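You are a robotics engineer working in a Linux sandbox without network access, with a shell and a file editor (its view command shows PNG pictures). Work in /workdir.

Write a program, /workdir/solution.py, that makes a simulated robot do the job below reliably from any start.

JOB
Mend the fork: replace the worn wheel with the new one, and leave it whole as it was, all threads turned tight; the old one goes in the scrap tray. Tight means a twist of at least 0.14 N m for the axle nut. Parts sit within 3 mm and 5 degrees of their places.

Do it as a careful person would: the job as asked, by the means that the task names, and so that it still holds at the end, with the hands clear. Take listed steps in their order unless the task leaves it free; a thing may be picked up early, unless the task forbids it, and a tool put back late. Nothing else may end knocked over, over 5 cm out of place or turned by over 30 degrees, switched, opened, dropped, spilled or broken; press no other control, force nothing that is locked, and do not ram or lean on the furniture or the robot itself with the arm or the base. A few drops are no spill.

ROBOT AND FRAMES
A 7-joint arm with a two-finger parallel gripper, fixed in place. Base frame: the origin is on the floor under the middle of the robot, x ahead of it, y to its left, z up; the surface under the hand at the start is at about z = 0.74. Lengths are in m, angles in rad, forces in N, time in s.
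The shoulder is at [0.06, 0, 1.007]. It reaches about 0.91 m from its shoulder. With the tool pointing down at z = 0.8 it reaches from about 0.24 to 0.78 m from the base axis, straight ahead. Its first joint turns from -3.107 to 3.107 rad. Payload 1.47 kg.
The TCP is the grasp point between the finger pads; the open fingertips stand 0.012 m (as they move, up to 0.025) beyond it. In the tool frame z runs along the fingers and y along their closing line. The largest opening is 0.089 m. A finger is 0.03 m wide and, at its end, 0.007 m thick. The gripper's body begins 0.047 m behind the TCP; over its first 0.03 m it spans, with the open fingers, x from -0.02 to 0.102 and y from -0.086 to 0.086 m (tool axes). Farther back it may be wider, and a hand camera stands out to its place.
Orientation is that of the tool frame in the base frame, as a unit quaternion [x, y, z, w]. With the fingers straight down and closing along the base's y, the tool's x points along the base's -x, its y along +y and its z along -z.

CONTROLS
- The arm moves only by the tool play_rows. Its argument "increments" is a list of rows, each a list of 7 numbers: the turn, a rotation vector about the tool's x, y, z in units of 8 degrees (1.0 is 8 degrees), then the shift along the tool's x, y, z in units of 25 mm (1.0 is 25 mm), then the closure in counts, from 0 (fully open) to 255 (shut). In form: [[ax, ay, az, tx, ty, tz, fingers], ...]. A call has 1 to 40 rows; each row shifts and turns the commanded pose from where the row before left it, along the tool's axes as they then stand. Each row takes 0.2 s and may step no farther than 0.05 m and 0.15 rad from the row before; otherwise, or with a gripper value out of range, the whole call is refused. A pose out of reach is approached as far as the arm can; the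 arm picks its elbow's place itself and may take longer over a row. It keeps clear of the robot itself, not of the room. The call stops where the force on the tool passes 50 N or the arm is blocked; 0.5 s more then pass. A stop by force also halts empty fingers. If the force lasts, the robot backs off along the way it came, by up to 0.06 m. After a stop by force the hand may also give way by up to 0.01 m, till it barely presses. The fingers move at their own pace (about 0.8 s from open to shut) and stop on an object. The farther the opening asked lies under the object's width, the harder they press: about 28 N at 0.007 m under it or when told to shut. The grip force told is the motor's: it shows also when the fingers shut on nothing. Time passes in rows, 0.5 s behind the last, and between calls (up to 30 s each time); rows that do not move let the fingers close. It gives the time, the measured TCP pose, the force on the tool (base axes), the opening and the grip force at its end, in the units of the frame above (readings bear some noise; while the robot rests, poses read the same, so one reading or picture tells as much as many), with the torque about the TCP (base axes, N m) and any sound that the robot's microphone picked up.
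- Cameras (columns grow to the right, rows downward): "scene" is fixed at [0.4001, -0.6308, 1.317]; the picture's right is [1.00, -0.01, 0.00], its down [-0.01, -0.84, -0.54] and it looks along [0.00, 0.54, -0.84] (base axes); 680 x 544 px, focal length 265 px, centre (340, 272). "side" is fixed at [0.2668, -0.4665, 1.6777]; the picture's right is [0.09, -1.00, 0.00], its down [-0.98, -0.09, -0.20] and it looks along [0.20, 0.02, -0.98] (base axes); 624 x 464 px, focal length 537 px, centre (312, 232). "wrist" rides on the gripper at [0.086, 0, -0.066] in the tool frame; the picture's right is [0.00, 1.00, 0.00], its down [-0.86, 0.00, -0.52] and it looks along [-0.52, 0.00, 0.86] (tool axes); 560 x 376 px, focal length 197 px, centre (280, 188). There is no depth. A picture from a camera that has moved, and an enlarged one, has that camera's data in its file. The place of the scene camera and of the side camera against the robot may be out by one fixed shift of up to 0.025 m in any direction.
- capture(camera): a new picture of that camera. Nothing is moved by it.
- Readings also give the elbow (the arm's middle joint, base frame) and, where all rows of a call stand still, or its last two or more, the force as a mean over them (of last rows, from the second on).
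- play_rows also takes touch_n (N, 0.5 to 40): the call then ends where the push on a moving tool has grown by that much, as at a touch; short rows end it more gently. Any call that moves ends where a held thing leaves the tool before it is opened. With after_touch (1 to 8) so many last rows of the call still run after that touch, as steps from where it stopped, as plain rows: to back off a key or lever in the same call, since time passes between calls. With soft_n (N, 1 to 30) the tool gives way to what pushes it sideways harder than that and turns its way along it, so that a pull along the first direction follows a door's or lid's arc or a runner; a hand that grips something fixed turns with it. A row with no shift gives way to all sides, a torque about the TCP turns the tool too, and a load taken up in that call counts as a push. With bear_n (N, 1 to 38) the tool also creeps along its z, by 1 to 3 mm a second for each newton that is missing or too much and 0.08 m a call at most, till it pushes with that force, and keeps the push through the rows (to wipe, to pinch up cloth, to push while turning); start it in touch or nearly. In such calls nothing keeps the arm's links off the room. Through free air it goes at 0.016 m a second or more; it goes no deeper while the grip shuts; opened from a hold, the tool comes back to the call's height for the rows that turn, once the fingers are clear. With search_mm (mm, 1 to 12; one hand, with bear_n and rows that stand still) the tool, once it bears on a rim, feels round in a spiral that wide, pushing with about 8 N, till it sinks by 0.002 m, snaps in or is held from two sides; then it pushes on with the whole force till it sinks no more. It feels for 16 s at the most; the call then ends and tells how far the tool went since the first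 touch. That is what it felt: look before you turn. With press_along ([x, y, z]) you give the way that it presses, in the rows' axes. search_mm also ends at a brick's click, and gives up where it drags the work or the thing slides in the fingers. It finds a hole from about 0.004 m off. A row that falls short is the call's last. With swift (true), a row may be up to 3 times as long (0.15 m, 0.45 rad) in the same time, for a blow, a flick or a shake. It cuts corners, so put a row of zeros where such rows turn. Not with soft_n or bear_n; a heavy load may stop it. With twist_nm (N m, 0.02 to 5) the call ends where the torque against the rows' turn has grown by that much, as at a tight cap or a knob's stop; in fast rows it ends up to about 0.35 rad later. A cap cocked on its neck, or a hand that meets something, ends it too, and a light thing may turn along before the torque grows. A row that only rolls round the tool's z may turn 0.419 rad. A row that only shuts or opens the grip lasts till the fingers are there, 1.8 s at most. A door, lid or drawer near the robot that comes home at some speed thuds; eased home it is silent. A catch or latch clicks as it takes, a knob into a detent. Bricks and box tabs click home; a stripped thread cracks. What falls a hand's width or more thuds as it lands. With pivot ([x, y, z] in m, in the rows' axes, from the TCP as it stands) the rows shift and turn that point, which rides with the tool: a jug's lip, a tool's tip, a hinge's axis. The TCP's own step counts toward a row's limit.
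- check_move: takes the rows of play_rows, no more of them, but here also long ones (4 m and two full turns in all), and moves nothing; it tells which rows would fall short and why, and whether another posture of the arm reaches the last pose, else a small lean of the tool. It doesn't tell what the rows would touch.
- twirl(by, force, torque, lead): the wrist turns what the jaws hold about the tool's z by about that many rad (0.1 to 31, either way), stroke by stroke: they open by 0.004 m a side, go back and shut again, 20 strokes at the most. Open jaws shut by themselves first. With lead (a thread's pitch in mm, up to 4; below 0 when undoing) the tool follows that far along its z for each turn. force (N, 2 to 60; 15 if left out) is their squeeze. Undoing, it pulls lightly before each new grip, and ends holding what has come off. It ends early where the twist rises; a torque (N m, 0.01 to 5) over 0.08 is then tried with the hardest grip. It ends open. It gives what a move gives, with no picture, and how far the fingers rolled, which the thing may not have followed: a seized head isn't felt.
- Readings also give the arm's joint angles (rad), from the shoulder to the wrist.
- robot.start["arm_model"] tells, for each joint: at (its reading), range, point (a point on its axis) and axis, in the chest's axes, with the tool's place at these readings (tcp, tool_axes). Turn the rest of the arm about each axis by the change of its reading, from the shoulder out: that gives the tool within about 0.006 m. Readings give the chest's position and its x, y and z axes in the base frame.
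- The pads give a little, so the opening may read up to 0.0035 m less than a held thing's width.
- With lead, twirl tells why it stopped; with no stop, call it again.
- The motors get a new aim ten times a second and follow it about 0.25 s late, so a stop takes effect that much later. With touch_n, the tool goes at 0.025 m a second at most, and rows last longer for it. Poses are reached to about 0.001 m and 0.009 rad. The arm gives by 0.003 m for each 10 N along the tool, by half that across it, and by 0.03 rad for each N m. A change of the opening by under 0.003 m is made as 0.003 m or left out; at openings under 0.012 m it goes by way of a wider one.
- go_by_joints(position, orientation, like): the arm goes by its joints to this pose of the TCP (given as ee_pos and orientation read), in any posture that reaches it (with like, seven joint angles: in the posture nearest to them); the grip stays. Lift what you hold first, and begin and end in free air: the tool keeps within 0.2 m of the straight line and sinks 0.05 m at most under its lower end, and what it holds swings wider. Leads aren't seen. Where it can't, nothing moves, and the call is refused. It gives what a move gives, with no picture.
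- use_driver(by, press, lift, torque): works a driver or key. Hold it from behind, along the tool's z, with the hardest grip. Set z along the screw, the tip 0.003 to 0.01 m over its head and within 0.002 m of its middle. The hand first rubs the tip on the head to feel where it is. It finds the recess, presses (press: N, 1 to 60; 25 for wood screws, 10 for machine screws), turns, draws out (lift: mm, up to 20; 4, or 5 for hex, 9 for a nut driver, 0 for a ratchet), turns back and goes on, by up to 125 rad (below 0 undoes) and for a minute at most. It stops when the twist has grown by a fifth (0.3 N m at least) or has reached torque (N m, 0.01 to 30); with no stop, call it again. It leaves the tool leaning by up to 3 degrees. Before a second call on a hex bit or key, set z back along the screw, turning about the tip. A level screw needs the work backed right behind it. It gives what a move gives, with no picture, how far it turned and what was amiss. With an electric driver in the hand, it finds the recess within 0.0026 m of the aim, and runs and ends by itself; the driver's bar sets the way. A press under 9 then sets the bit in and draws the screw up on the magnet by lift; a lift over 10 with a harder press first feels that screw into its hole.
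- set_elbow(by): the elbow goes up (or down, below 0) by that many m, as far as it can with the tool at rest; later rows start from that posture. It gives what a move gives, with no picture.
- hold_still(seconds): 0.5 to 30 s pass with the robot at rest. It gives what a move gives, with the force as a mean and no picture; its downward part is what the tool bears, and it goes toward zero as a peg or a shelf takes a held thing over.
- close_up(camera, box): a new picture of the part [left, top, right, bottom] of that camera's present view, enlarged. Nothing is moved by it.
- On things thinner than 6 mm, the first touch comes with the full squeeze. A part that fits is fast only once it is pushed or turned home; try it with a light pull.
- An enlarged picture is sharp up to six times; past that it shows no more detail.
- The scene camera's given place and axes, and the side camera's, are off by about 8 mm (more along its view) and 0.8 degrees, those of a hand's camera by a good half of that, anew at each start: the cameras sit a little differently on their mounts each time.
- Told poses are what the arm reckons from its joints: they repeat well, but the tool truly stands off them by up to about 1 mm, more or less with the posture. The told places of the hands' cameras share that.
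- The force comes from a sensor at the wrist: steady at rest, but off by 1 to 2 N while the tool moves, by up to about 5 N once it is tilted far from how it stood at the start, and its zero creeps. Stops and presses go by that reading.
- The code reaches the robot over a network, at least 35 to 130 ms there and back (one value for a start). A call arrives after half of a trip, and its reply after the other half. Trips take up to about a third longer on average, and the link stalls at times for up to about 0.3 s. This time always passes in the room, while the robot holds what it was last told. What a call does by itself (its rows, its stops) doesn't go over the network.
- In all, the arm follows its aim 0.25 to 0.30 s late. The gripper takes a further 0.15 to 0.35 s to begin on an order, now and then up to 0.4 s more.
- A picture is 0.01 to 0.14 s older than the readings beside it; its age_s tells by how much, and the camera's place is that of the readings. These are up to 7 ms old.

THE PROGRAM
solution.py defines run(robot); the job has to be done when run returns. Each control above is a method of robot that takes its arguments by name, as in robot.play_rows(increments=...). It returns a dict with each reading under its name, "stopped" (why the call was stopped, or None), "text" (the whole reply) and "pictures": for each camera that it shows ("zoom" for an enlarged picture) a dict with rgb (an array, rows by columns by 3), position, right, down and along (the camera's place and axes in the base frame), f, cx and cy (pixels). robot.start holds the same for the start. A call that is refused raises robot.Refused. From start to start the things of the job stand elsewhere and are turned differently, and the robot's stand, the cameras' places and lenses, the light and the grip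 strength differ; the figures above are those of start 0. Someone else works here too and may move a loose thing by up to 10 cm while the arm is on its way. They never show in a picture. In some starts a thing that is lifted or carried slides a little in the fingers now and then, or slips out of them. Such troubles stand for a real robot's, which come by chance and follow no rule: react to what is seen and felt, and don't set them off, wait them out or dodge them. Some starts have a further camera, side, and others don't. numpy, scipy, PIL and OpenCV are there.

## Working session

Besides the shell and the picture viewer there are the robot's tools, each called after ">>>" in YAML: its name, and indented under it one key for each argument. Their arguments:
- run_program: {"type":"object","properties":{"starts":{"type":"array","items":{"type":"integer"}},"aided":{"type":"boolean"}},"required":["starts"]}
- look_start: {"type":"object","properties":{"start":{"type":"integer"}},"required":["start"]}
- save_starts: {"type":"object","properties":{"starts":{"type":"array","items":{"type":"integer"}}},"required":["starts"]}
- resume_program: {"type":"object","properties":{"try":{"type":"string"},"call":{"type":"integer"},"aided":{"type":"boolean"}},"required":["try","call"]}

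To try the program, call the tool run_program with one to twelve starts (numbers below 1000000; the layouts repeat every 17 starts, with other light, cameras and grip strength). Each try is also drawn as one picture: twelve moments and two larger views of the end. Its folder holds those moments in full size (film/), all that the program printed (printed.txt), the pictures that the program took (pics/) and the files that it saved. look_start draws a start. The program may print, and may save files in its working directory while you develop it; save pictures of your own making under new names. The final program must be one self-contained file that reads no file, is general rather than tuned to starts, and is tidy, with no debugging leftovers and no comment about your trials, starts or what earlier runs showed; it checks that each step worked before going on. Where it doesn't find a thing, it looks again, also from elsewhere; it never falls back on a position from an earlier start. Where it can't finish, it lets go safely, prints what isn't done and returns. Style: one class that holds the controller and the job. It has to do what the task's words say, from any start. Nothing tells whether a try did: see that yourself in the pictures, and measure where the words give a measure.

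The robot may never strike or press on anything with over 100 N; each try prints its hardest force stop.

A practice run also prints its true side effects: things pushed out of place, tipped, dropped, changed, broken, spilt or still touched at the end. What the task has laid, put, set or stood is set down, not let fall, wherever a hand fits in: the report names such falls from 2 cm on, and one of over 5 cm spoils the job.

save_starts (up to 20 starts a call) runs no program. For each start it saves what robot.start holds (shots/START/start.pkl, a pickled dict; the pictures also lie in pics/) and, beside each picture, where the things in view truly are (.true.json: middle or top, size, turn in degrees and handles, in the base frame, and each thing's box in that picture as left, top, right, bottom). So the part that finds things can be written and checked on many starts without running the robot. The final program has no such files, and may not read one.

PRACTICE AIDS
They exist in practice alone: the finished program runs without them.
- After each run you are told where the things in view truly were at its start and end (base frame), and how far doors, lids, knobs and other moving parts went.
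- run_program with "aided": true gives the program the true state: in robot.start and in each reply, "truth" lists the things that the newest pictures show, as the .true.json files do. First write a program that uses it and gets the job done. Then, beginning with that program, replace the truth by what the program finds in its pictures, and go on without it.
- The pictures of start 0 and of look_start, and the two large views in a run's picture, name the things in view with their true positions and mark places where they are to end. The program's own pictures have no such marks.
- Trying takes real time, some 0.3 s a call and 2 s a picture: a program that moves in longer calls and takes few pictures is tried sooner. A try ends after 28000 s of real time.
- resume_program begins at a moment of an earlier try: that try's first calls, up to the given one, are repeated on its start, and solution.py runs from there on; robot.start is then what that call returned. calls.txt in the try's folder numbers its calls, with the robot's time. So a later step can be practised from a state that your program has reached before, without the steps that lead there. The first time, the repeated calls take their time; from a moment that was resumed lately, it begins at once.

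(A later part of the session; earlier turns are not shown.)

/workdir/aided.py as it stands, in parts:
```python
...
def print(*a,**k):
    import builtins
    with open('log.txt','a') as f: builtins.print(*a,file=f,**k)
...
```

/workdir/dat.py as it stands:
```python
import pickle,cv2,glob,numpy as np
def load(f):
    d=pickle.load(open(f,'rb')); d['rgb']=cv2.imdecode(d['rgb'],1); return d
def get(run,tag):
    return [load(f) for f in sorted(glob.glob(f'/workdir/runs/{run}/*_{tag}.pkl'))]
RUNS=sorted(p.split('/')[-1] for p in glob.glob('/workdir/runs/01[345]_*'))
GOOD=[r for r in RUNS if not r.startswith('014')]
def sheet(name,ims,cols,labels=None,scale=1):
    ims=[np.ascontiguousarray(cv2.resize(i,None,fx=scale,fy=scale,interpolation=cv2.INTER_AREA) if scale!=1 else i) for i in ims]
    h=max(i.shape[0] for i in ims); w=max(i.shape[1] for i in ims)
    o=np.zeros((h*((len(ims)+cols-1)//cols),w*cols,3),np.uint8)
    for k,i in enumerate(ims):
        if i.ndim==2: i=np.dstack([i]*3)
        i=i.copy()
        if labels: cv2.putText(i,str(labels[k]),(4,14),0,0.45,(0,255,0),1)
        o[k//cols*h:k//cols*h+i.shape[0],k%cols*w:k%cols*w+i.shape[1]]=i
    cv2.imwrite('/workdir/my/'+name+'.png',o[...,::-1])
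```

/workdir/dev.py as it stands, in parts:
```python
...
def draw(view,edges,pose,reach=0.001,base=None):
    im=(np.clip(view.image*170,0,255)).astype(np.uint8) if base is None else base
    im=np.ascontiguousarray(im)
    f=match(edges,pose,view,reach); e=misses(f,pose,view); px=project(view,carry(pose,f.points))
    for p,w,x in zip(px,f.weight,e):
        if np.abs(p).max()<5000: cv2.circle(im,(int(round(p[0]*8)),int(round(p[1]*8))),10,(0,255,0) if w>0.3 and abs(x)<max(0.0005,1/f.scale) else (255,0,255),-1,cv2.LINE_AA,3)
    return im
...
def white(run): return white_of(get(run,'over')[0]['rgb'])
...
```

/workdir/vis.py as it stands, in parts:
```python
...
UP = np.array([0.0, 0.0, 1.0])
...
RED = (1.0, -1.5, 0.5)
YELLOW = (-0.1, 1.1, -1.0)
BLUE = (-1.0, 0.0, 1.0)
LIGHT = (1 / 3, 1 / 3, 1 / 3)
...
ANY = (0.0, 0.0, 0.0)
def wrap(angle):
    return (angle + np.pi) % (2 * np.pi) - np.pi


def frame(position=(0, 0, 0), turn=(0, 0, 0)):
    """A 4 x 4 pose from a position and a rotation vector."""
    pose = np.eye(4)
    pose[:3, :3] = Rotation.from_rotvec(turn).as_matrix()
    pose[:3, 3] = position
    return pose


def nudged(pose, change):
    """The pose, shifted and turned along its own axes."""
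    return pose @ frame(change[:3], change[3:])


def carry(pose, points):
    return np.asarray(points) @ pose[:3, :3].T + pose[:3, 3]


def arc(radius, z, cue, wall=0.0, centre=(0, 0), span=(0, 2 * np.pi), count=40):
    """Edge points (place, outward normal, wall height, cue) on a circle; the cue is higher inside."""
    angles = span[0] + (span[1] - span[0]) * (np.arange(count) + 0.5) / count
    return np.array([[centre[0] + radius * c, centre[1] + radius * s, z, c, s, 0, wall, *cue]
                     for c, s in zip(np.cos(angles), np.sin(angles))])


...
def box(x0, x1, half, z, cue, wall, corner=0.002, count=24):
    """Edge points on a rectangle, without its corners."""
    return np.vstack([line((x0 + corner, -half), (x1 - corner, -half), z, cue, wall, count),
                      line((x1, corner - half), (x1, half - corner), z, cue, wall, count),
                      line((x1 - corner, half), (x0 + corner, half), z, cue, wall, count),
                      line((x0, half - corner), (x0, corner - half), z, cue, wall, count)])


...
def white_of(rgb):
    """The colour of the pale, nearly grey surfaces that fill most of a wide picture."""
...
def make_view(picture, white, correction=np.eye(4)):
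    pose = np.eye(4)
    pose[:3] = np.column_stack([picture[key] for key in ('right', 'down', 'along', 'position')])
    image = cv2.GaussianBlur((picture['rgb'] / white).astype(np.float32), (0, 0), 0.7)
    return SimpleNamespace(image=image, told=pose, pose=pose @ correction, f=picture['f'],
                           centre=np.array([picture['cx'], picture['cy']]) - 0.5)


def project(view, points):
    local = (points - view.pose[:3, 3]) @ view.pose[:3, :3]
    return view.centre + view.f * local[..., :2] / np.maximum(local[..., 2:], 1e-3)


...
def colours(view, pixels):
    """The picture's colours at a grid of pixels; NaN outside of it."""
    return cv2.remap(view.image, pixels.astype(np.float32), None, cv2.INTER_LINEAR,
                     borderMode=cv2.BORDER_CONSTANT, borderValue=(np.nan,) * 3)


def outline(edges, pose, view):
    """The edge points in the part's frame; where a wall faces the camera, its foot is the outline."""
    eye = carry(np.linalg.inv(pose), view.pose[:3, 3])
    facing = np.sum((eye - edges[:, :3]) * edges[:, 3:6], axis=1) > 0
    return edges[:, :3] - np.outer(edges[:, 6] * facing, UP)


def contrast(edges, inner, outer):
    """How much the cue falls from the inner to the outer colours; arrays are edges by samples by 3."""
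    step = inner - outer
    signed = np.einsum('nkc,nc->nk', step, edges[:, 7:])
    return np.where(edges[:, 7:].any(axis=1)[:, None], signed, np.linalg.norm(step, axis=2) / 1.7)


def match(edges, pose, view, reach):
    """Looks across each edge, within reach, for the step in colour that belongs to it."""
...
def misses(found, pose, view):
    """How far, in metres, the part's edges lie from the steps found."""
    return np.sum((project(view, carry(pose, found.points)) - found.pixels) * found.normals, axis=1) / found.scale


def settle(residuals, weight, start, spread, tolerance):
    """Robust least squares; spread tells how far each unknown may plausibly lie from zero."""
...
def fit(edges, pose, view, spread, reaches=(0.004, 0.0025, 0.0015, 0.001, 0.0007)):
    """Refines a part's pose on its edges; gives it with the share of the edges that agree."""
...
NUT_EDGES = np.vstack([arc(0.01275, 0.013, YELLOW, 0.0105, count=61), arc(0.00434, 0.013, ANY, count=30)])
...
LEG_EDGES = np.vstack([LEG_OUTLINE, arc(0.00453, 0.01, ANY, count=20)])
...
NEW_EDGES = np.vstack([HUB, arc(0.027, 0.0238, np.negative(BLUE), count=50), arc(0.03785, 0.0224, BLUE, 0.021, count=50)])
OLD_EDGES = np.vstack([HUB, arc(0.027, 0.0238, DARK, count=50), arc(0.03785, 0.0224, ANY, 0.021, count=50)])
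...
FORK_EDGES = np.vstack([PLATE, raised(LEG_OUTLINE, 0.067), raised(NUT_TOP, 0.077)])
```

View /workdir/my/t.png

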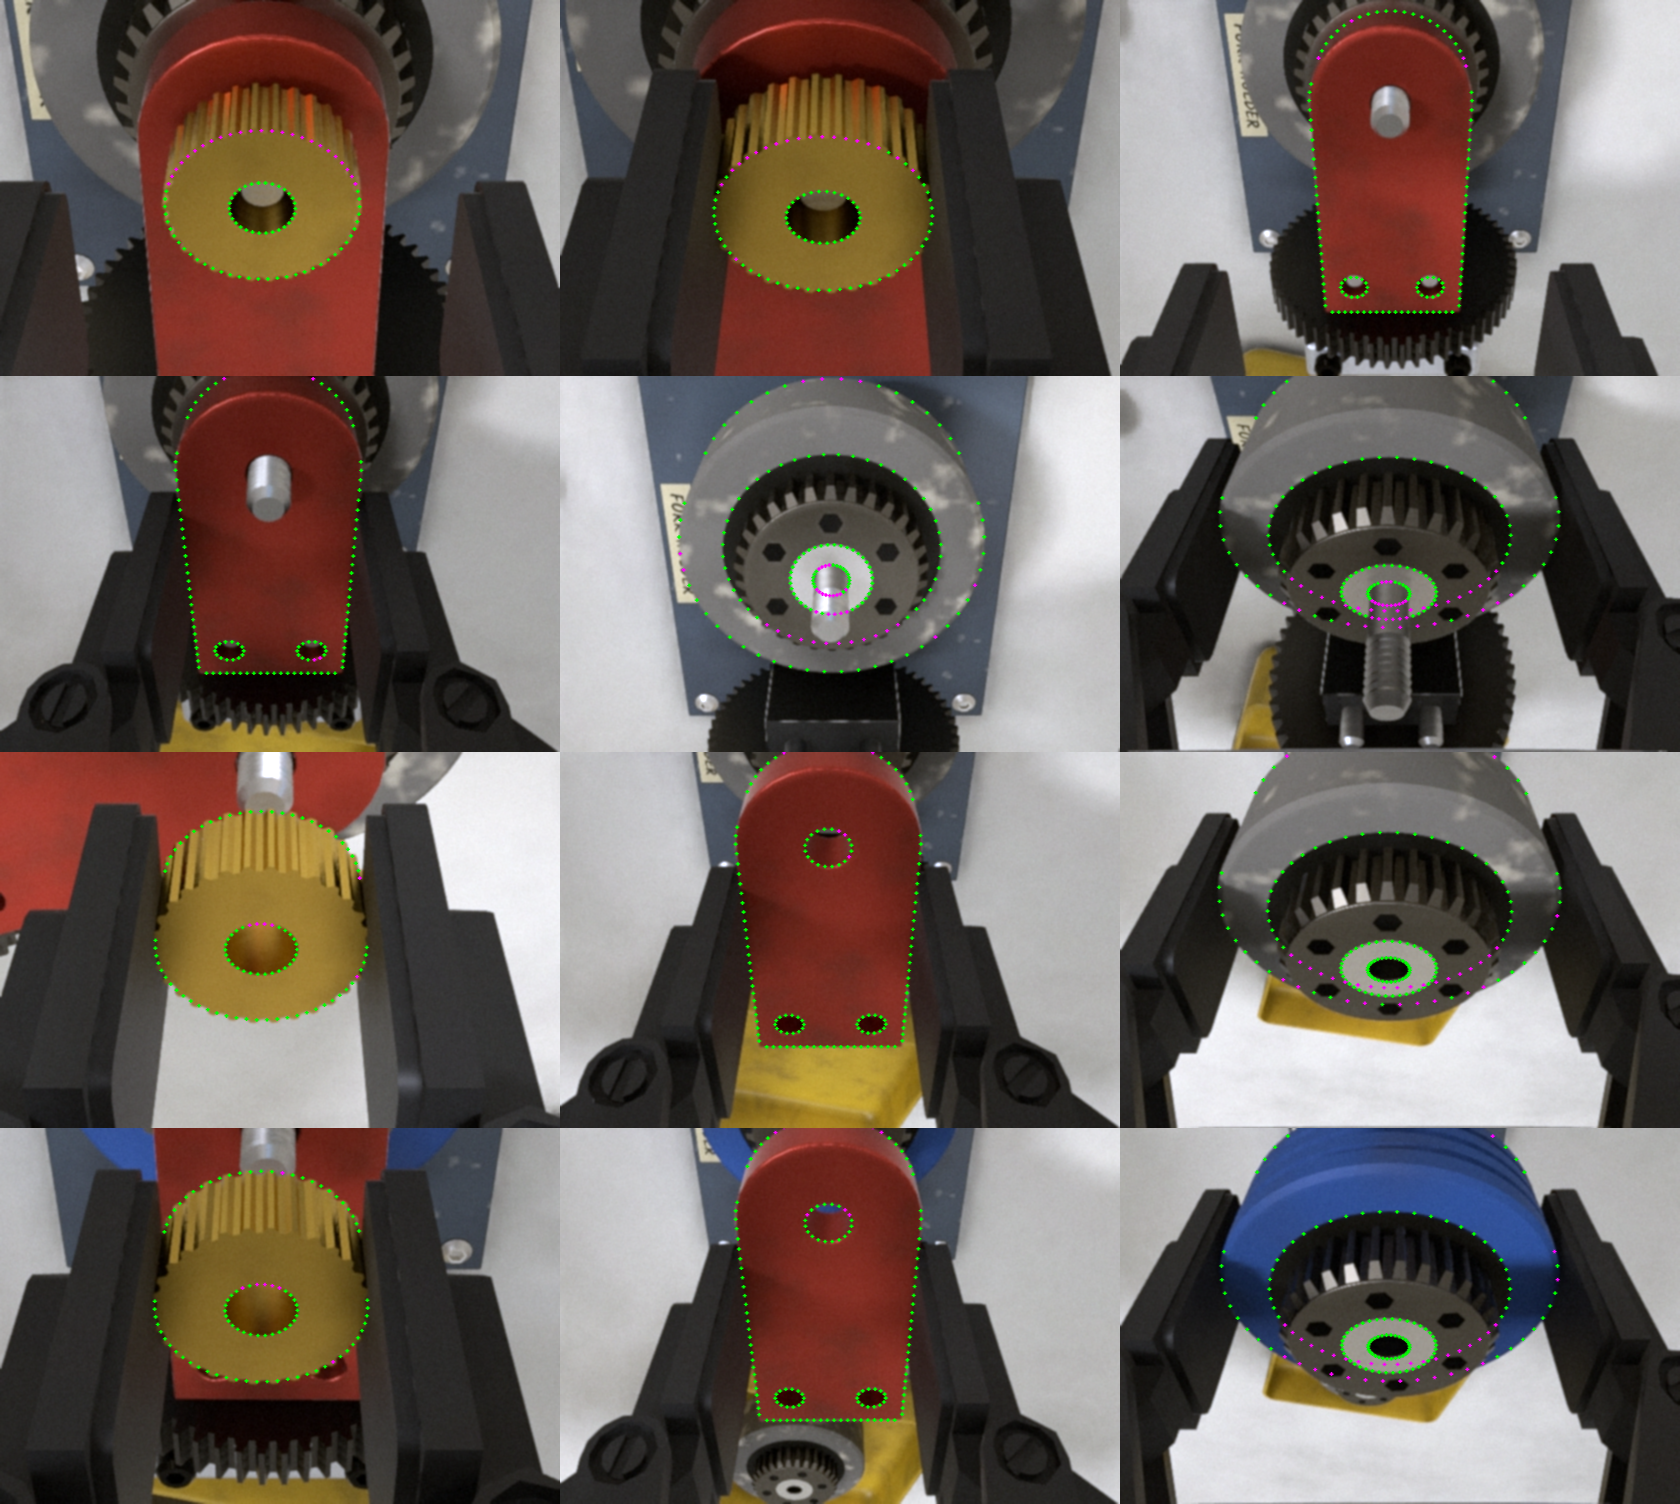

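```bash
cd /workdir && cut -c1-170 runs/015_start24/log.txt | head -60; grep -n -i "left the tool" -B3 -A1 runs/015_start24/calls.txt | cut -c1-260; tail -3 runs/015_start19/calls.txt | cut -c1-200
```

```text
touch 0.8547
rolled -14.678 7 [0.52  0.48  0.827] [0.5198 0.4803 0.8479]
rolled -12.741 5 [0.52  0.48  0.829] [0.5199 0.48   0.8488]
   STOP twirl it has come off its thread and is still held
rolled -12.566 5 [0.52  0.48  0.836] [0.5198 0.4796 0.8579]
off axle nut tcp [0.5198, 0.4793, 0.8677] rel [0.0, 1.0, 22.0] tilt 1 gap 0.0257 27.9
carried axle nut tcp [0.3996, 0.3707, 0.8679] rel [0.0, 0.0, 21.0] tilt 1 gap 0.0257 28.6
set axle nut tcp [0.3999, 0.3706, 0.768] rel [0.0, 0.0, 21.0] tilt 1 gap 0.0257 27.6
grip red fork leg tcp [0.5198, 0.4561, 0.8329] rel [2.0, 0.0, 21.0] tilt 1 gap 0.0359 27.6
off red fork leg tcp [0.5201, 0.4562, 0.8678] rel [2.0, -0.0, 21.0] tilt 1 gap 0.0359 27.8
carried red fork leg tcp [0.4158, 0.5788, 0.8677] rel [2.0, 0.0, 21.0] tilt 1 gap 0.0359 27.6
set red fork leg tcp [0.4145, 0.5802, 0.7665] rel [2.0, -0.0, 22.0] tilt 0 gap 0.0359 27.7
grip worn wheel tcp [0.5195, 0.4795, 0.7919] rel [0.0, 0.0, 3.0] tilt 1 gap 0.0756 27.6
off worn wheel tcp [0.5192, 0.4805, 0.8684] rel [0.0, -0.0, 3.0] tilt 1 gap 0.0756 27.1
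carried worn wheel tcp [0.5242, 0.2742, 0.8686] rel [2.0, -1.0, 6.0] tilt 1 gap 0.0756 27.2
set worn wheel tcp [0.5246, 0.2759, 0.7679] rel [1.0, -0.0, 6.0] tilt 1 gap 0.0756 26.5
grip new wheel tcp [0.3698, 0.4819, 0.7611] rel [0.0, 0.0, 3.0] tilt 0 gap 0.0756 28.0
lifted new wheel tcp [0.3698, 0.4819, 0.8678] rel [0.0, 0.0, 4.0] tilt 0 gap 0.0756 27.7
carried new wheel tcp [0.5199, 0.48, 0.8671] rel [-0.0, 0.0, 4.0] tilt 0 gap 0.0756 27.1
touch new wheel tcp [0.5203, 0.4803, 0.7926] rel [-0.0, -0.0, 4.0] tilt 0 gap 0.0756 27.4
grip red fork leg tcp [0.4136, 0.5802, 0.7668] rel [2.0, 0.0, 22.0] tilt 0 gap 0.0359 27.4
   STOP play_rows stopped in row 5: the held thing left the tool; the commanded pose is now the measured one
lifted red fork leg tcp [0.4139, 0.5805, 0.8685] rel [1.0, -1.0, 124.0] tilt 0 gap 0.0257 0.0
carried red fork leg tcp [0.5193, 0.4563, 0.8681] rel [126.0, -106.0, 124.0] tilt 0 gap 0.0284 0.1
touch red fork leg tcp [0.6271, 0.3322, 0.8268] rel [250.0, -214.0, 83.0] tilt 0 gap 0.0281 0.1
grip axle nut tcp [0.4005, 0.3712, 0.7669] rel [-0.0, -1.0, 20.0] tilt 1 gap 0.0259 27.2
lifted axle nut tcp [0.3996, 0.3706, 0.867] rel [-1.0, 0.0, 20.0] tilt 1 gap 0.0259 27.0
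carried axle nut tcp [0.521, 0.4807, 0.867] rel [0.0, -0.0, 20.0] tilt 1 gap 0.0259 27.5
touch axle nut tcp [0.52, 0.4803, 0.8516] rel [-0.0, -0.0, 21.0] tilt 0 gap 0.0257 27.7
rolled 19.373 7 [0.52  0.48  0.827] [0.52   0.4797 0.8482]
rolled 15.708 6 [0.52  0.48  0.824] [0.52   0.4802 0.8451]
   STOP twirl the twist at the wrist rose to the torque asked for
rolled 2.321 3 [0.52  0.48  0.824] [0.5196 0.4803 0.8455]
torque 0.22 28.3; torque 0.23 27.8; torque 0.2 28.0; END {'axle nut': ([0.52, 0.48, 0.824], -99.0, 0), 'red fork leg': ([0.412, 0.582, 0.745], -95.0, 0), 'new wheel': ([0
122 507.0 s play_rows
123 508.1 s play_rows
124 508.2 s close_up
```

```bash
cd /workdir && cat >> vis.py <<'E'
TRAY_EDGES = box(-0.0575, 0.0575, 0.0675, 0.028, YELLOW, 0.028, corner=0.014)


def model(name, edges, patch, cue, grid, turns, size, **more):
    """patch: (x, z, radius) of a ring that shows the cue; grid and turns: how finely it is searched for."""
    return SimpleNamespace(name=name, edges=edges, patch=patch, cue=cue, grid=grid, turns=turns, size=size, **more)


FORK = model('fork', FORK_EDGES, (0.038, 0.077, 0.008), RED, 0.003, np.arange(72) * np.pi / 36, 0.08)
TRAY = model('scrap tray', TRAY_EDGES, (0, 0.02, 0.048), YELLOW, 0.005, np.arange(30) * np.pi / 30, 0.09)
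NUT = model('axle nut', NUT_EDGES, (0, 0.013, 0.0085), YELLOW, 0.0015, [0.0], 0.013)
LEG = model('fork leg', LEG_EDGES, (0.026, 0.01, 0.011), RED, 0.003, np.arange(72) * np.pi / 36, 0.044)
NEW = model('new wheel', NEW_EDGES, (0, 0.0235, 0.032), BLUE, 0.0025, [0.0], 0.038)
OLD = model('worn wheel', OLD_EDGES, (0, 0.035, 0.007), LIGHT, 0.0025, [0.0], 0.038)


def seek(part, view, around, radius, most=4):
    """The likeliest poses of a level part within a radius of a point, at that point's height; best first."""
    steps = np.arange(-radius, radius, part.grid)
    places = np.stack(np.meshgrid(steps, steps, [0.0]), axis=-1).reshape(-1, 3)
    places = around + places[np.linalg.norm(places, axis=1) <= radius]
    ring = arc(part.patch[2], part.patch[1], ANY, count=10)[:, :3]
    shown = np.concatenate([colours(view, project(view, some[:, None] + ring))
                            for some in np.array_split(places, len(places) // 30000 + 1)])
    share = np.mean(shown @ part.cue > 0.25 * (shown.max(axis=2) + 0.1), axis=1)
    places = places[np.argsort(-share)[:min(30000, np.sum(share >= 0.6))]]
    if not len(places):
        return []
    edges, scores = part.edges[::3], []
    for yaw in part.turns:
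        turn = frame(turn=yaw * UP)
        points = places[:, None] + carry(turn, edges[:, :3] - (part.patch[0], 0, 0))
        normals = carry(turn, edges[:, 3:6])
        facing = np.sum((view.pose[:3, 3] - points) * normals, axis=2) > 0
        points[..., 2] -= facing * edges[:, 6]
        inner, outer = (colours(view, project(view, points + side * part.grid * normals)).swapaxes(0, 1) for side in (-1, 1))
        step = contrast(edges, inner, outer) / (np.maximum(inner, outer).max(axis=2) + 0.1)
        scores.append(np.clip(np.nan_to_num(step) / 0.3, -0.5, 1).mean(axis=0))
    yaws, scores = np.asarray(part.turns)[np.argmax(scores, axis=0)], np.max(scores, axis=0)
    poses = []
    while len(poses) < most and scores.max() > 0.25:
        best = np.argmax(scores)
        poses.append(frame(places[best], yaws[best] * UP) @ frame((-part.patch[0], 0, 0)))
        if DBG is not None: DBG.append(scores[best])
        scores[np.linalg.norm(places - places[best], axis=1) < 0.03] = 0
    return poses
DBG=[]
E
cat > t2.py <<'E'
from dev import *
import json,time,vis
np.set_printoptions(precision=2,suppress=True,linewidth=200)
for i in range(17):
    s=pickle.load(open(f'shots/{i}/start.pkl','rb')); T={t['name']:t for c in('scene','wrist') for t in json.load(open(f'shots/{i}/pics/000_{c}.true.json'))['things'] if 'centre' in t}
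    A=np.array(T['worn wheel']['centre']); yaw=T['red fork leg']['yaw']; line=f'{i} r={np.hypot(A[0]-.06,A[1]):.2f}'
    for c in('wrist','scene','side'):
        p=s['pictures'][c]; v=make_view(p,white_of(p['rgb'])); t=time.time(); vis.DBG.clear()
        ps=seek(FORK,v,np.array([0.06,0,0.74]),0.8)
        line+=f' | {c} {time.time()-t:.0f}s'
        for P,sc in zip(ps[:3],vis.DBG):
            Q,q=fit(FORK.edges,P,v,[.01,.01,.015,.02,.02,.1],(0.008,0.005,0.003,0.002))
            d=np.linalg.norm(Q[:2,3]-A[:2]); line+=f' ({sc:.2f} q{q:.2f} '+(f'OK {d*1000:.0f}mm {np.degrees(wrap(np.arctan2(Q[1,0],Q[0,0])-np.radians(yaw))):.0f}°)' if d<.06 else 'x)')
    print(line)
E
python3 t2.py
```

```text
0 r=0.55 | wrist 1s (0.67 q0.76 OK 8mm 0°) (0.41 q0.37 OK 49mm -170°) | scene 1s (0.68 q0.81 OK 10mm 1°) (0.45 q0.50 OK 57mm -179°) | side 1s (0.87 q0.93 OK 22mm 1°) (0.32 q0.27 OK 26mm -172°)
1 r=0.55 | wrist 1s (0.82 q0.74 OK 7mm 1°) (0.33 q0.33 OK 32mm -179°) (0.31 q0.17 OK 41mm 47°) | scene 1s (0.69 q0.79 OK 7mm 0°) (0.33 q0.27 OK 52mm -167°) | side 1s (0.85 q0.96 OK 3mm 0°) (0.32 q0.32 OK 45mm -172°)
2 r=0.53 | wrist 1s (0.80 q0.87 OK 3mm 0°) (0.39 q0.30 OK 42mm -171°) (0.32 q0.31 x) | scene 1s (0.82 q0.83 OK 11mm 0°) (0.37 q0.37 OK 38mm -180°) (0.31 q0.28 x) | side 1s (0.90 q0.81 OK 13mm -0°) (0.37 q0.19 OK 44mm -166°) (0.25 q0.23 x)
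3 r=0.58 | wrist 1s (0.46 q0.67 OK 15mm 1°) (0.30 q0.37 OK 27mm -176°) (0.30 q0.35 OK 54mm -0°) | scene 1s (0.87 q0.87 OK 16mm 0°) (0.34 q0.33 OK 24mm -180°) | side 1s (0.87 q0.83 OK 24mm 0°) (0.39 q0.51 OK 31mm -180°)
4 r=0.54 | wrist 1s (0.45 q0.40 OK 1mm -0°) (0.30 q0.16 OK 46mm -171°) (0.26 q0.25 x) | scene 1s (0.89 q0.88 OK 16mm -0°) (0.34 q0.30 x) | side 1s (0.89 q0.82 OK 11mm -0°) (0.46 q0.49 x) (0.25 q0.20 x)
5 r=0.63 | wrist 1s (0.70 q0.79 OK 9mm 0°) (0.35 q0.23 OK 44mm -150°) (0.30 q0.27 OK 26mm 2°) | scene 1s (0.83 q0.87 OK 15mm -1°) (0.35 q0.34 OK 39mm 179°) (0.33 q0.21 OK 53mm 139°) | side 1s (0.90 q0.93 OK 20mm 0°) (0.40 q0.23 OK 45mm -172°)
6 r=0.62 | wrist 1s (0.72 q0.76 OK 4mm 1°) (0.37 q0.38 OK 27mm -0°) (0.31 q0.33 OK 28mm 180°) | scene 1s (0.76 q0.86 OK 35mm 0°) (0.46 q0.53 x) | side 1s (0.84 q0.95 OK 12mm -0°) (0.34 q0.54 x)
7 r=0.66 | wrist 1s (0.63 q0.72 OK 9mm -0°) (0.38 q0.46 OK 59mm -179°) (0.30 q0.46 x) | scene 1s (0.88 q0.83 OK 15mm 1°) (0.33 q0.29 x) (0.32 q0.24 x) | side 1s (0.90 q0.77 OK 12mm -0°) (0.36 q0.34 x) (0.35 q0.27 x)
8 r=0.53 | wrist 1s (0.76 q0.70 OK 4mm -0°) (0.41 q0.25 OK 42mm -166°) | scene 1s (0.80 q0.76 OK 4mm -1°) (0.36 q0.36 OK 31mm 179°) | side 0s (0.43 q0.58 OK 12mm 1°)
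9 r=0.55 | wrist 1s (0.61 q0.73 OK 1mm -0°) (0.42 q0.43 OK 47mm -178°) (0.26 q0.31 OK 16mm -37°) | scene 1s (0.65 q0.84 OK 21mm -1°) (0.38 q0.51 OK 37mm 180°) | side 1s (0.91 q0.93 OK 9mm 0°) (0.33 q0.24 OK 36mm -171°)
10 r=0.59 | wrist 1s (0.59 q0.74 OK 4mm -0°) (0.41 q0.37 OK 42mm -170°) (0.27 q0.38 OK 4mm -50°) | scene 1s (0.47 q0.62 OK 10mm 1°) (0.42 q0.49 OK 43mm -179°) (0.30 q0.25 x) | side 1s (0.83 q0.88 OK 13mm 1°) (0.37 q0.41 OK 36mm -179°) (0.34 q0.29 x)
11 r=0.62 | wrist 1s (0.40 q0.38 x) (0.31 q0.26 x) (0.29 q0.31 x) | scene 1s (0.82 q0.95 OK 14mm -0°) (0.35 q0.34 x) (0.32 q0.30 OK 52mm -178°) | side 1s (0.78 q0.91 OK 16mm -0°) (0.35 q0.29 x) (0.34 q0.25 OK 49mm -167°)
12 r=0.66 | wrist 1s (0.61 q0.76 OK 7mm 0°) (0.40 q0.51 OK 40mm -178°) | scene 1s (0.80 q0.88 OK 20mm -0°) (0.34 q0.58 x) | side 1s (0.93 q0.93 OK 10mm -0°) (0.33 q0.20 OK 53mm 175°)
13 r=0.66 | wrist 1s (0.45 q0.46 OK 53mm 180°) (0.36 q0.44 OK 3mm 0°) (0.27 q0.23 OK 55mm -129°) | scene 1s (0.63 q0.79 OK 17mm 0°) (0.32 q0.35 OK 41mm 180°) (0.31 q0.23 OK 59mm -152°) | side 1s (0.86 q0.96 OK 25mm 0°) (0.30 q0.26 x)
14 r=0.59 | wrist 1s (0.74 q0.76 OK 1mm -1°) (0.43 q0.47 OK 51mm 179°) (0.35 q0.35 x) | scene 1s (0.85 q0.90 OK 5mm -0°) (0.34 q0.44 OK 49mm -175°) (0.28 q0.38 x) | side 1s (0.80 q0.88 OK 8mm -0°) (0.36 q0.30 OK 53mm -171°) (0.34 q0.24 x)
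15 r=0.59 | wrist 1s (0.60 q0.71 OK 4mm 0°) (0.37 q0.42 OK 52mm -180°) (0.29 q0.28 x) | scene 1s (0.80 q0.86 OK 30mm 0°) (0.46 q0.54 OK 49mm -179°) (0.33 q0.36 x) | side 1s (0.93 q0.89 OK 11mm -0°) (0.36 q0.28 x) (0.32 q0.21 OK 38mm -164°)
16 r=0.55 | wrist 1s (0.77 q0.74 OK 4mm 0°) (0.31 q0.36 x) (0.30 q0.25 OK 56mm 180°) | scene 1s (0.75 q0.84 OK 21mm -0°) (0.38 q0.38 x) (0.36 q0.31 OK 43mm -171°) | side 1s (0.92 q0.85 OK 16mm -0°) (0.39 q0.51 OK 37mm 180°) (0.35 q0.26 x)
```

```bash
cd /workdir && cat > t3.py <<'E'
from dev import *
import json,time,vis
CAL=pickle.load(open('my/cal.pkl','rb'))
np.set_printoptions(precision=2,suppress=True,linewidth=200)
ims=[]
def test(part,name,tag,k,runs,z=0.74,off=0,rad=0.25,show=0):
    good=[];bad=[];err=[];miss=[]
    for r in runs:
        ds=get(r,tag)
        if not ds: continue
        d=ds[k]; C,J=CAL[r]; v=make_view(d,white(r),C); t=d['truth'][name]; c=np.array([*t['centre'][:2],z]); vis.DBG.clear()
        hit=False
        for P,sc in zip(seek(part,v,c,rad),vis.DBG):
            Q,q=fit(part.edges,P,v,[.005,.005,.001,.005,.005,.1 if len(part.turns)>1 else 1e-6],(0.005,0.003,0.002))
            e=carry(Q,[off,0,0])-c
            if np.linalg.norm(e[:2])<0.008 and not hit:
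                hit=True; good.append((sc,q)); err.append(np.r_[e*1000,(np.degrees(np.arctan2(Q[1,0],Q[0,0]))-t['yaw']+90)%180-90 if len(part.turns)>1 else 0])
                if len(good)<=show: ims.append(draw(v,part.edges,Q,0.002))
            else: bad.append((sc,q))
        if not hit: miss.append(r)
    good=np.array(good); bad=np.array(bad+[(0,0)])
    print(name,tag,'n',len(good),'min',good.min(0),'med',np.median(good,0),'badmax',bad.max(0),'err max',np.abs(err).max(0),'miss',miss)
R=[r for r in RUNS if r!='014_start3']
test(NEW,'new wheel','over',0,R)
test(TRAY,'scrap tray','over',0,R,show=2)
test(TRAY,'scrap tray','trayhand',0,GOOD,show=2)
test(TRAY,'scrap tray','trayhand',-1,GOOD,show=2)
test(TRAY,'scrap tray','traydone',0,GOOD,show=3)
test(OLD,'worn wheel','traydone',0,GOOD,z=0.744)
test(NEW,'new wheel','look',0,GOOD)
test(LEG,'red fork leg','look',1,GOOD,off=0.022)
test(NUT,'axle nut','look',-1,GOOD)
test(NUT,'axle nut','look',1,GOOD)
sheet('t',ims,3)
E
python3 t3.py
```

```text
new wheel over n 25 min [0.89 0.76] med [0.97 0.94] badmax [0 0] err max [2.12 2.99 0.33 0.  ] miss []
scrap tray over n 19 min [0.57 0.5 ] med [0.84 0.71] badmax [0.81 0.75] err max [6.13 7.19 0.25 3.6 ] miss ['014_start14', '014_start6', '014_start8', '014_start9', '015_start19', '015_start25']
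scrap tray trayhand n 14 min [0.63 0.51] med [0.73 0.73] badmax [0.52 0.33] err max [2.45 2.64 0.73 0.8 ] miss []
scrap tray trayhand n 9 min [0.33 0.07] med [0.42 0.41] badmax [0.42 0.41] err max [ 5.07  5.52  0.89 10.2 ] miss ['013_start0', '013_start5', '015_start20', '015_start23', '015_start29']
scrap tray traydone n 14 min [0.97 0.72] med [0.98 0.75] badmax [0 0] err max [2.18 1.7  0.72 0.78] miss []
worn wheel traydone n 14 min [0.81 0.84] med [0.89 0.93] badmax [0.49 0.39] err max [0.86 1.31 0.45 0.  ] miss []
new wheel look n 14 min [0.97 0.79] med [0.99 0.96] badmax [0 0] err max [1.07 1.04 0.48 0.  ] miss []
red fork leg look n 14 min [0.91 0.75] med [0.99 0.88] badmax [0.38 0.26] err max [2.17 1.58 0.43 0.64] miss []
axle nut look n 14 min [0.69 0.67] med [0.81 0.74] badmax [0.37 0.48] err max [2.07 0.81 0.16 0.  ] miss []
axle nut look n 14 min [0.27 0.48] med [0.68 0.92] badmax [0.35 0.46] err max [3.68 2.86 0.17 0.  ] miss []
```

View /workdir/my/t.png

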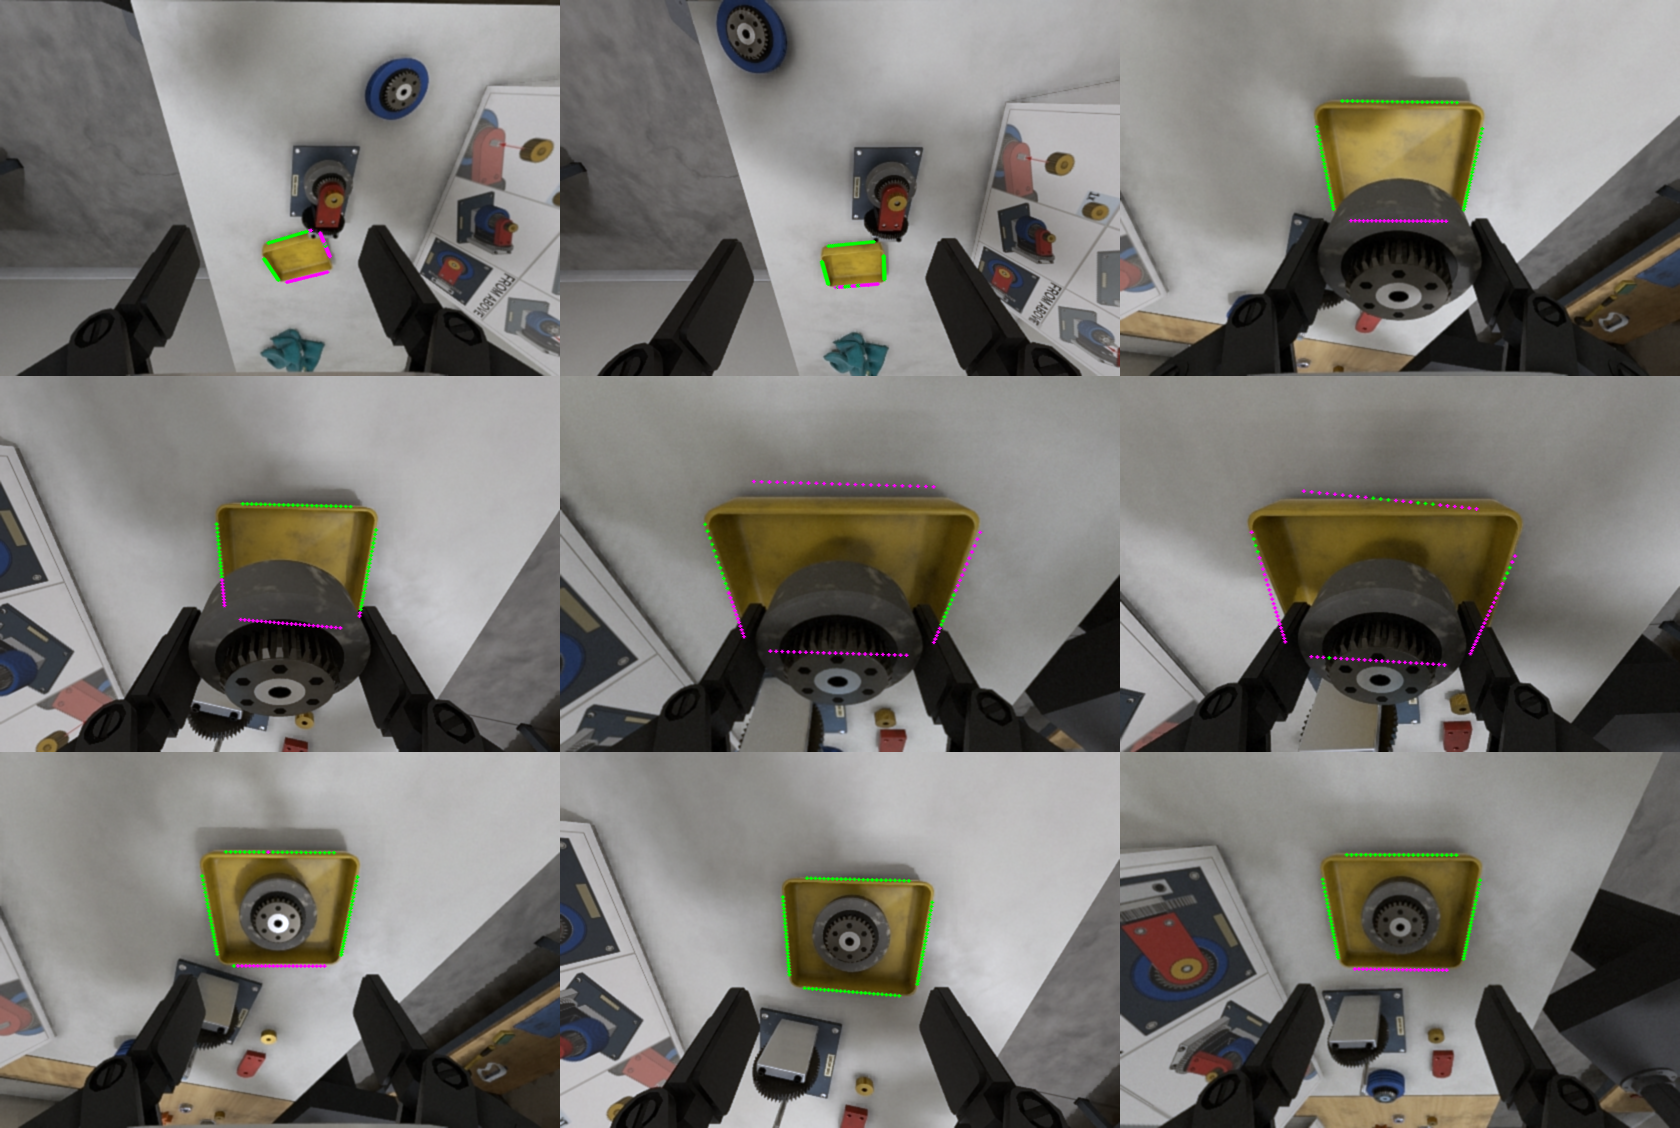

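```bash
cd /workdir && cat > ba4.py <<'E'
from dev import *
CAL=pickle.load(open('my/cal.pkl','rb'))
G=dict(a=.0575,b=.0675,z=.028,w=.018)
mod=lambda g: box(-g['a'],g['a'],g['b'],g['z'],YELLOW,g['w'],corner=0.014)
keys=list(G); res=[];ims=[]
for r in GOOD:
    C,J=CAL[r]; W=white(r); ds=get(r,'trayhand')+get(r,'traydone'); t=ds[-1]['truth']['scrap tray']
    vs=[make_view(d,W,C) for d in ds]; P0=frame([*t['centre'][:2],0.74],[0,0,np.radians(t['yaw'])])
    x=np.zeros(3+len(keys)); spread=np.array([.001,.001,.01]+[.002,.002,.002,.01])
    model=lambda x: mod({k:G[k]+d for k,d in zip(keys,x[3:])})
    jp=lambda x: nudged(P0,np.array([x[0],x[1],0,0,0,x[2]]))
    for reach in (0.005,0.004,0.003,0.0025,0.002,0.0015,0.001):
        fs=[match(model(x),jp(x),v,reach) for v in vs]
        def resid(x):
            E=model(x); out=[]
            for v,f in zip(vs,fs): f.points=outline(E,jp(x),v); out.append(misses(f,jp(x),v))
            return np.concatenate(out)
        x=settle(resid,np.concatenate([f.weight for f in fs]),x,spread*3,0.4*reach)
    e=resid(x); w=np.concatenate([f.weight for f in fs]); ok=(w>.5)&(abs(e)<.0007)
    res.append([G[k]+d for k,d in zip(keys,x[3:])]+[ok.mean()/1000,e[ok].std()]+list(x[:2]))
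    if r in('015_start20','015_start26'): ims+=[draw(v,model(x),jp(x)) for v in vs]
res=np.array(res)*1000
print([(k,float(round(m,2)),float(round(s,2))) for k,m,s in zip(keys+['in','rms','x','y'],np.median(res,0),res.std(0))])
sheet('t',ims,3)
E
python3 ba4.py
```

```text
[('a', 55.92, 0.55), ('b', 67.35, 0.34), ('z', 27.33, 0.84), ('w', 36.92, 4.39), ('in', 0.75, 0.04), ('rms', 0.24, 0.04), ('x', -1.18, 1.62), ('y', -0.56, 0.54)]
```

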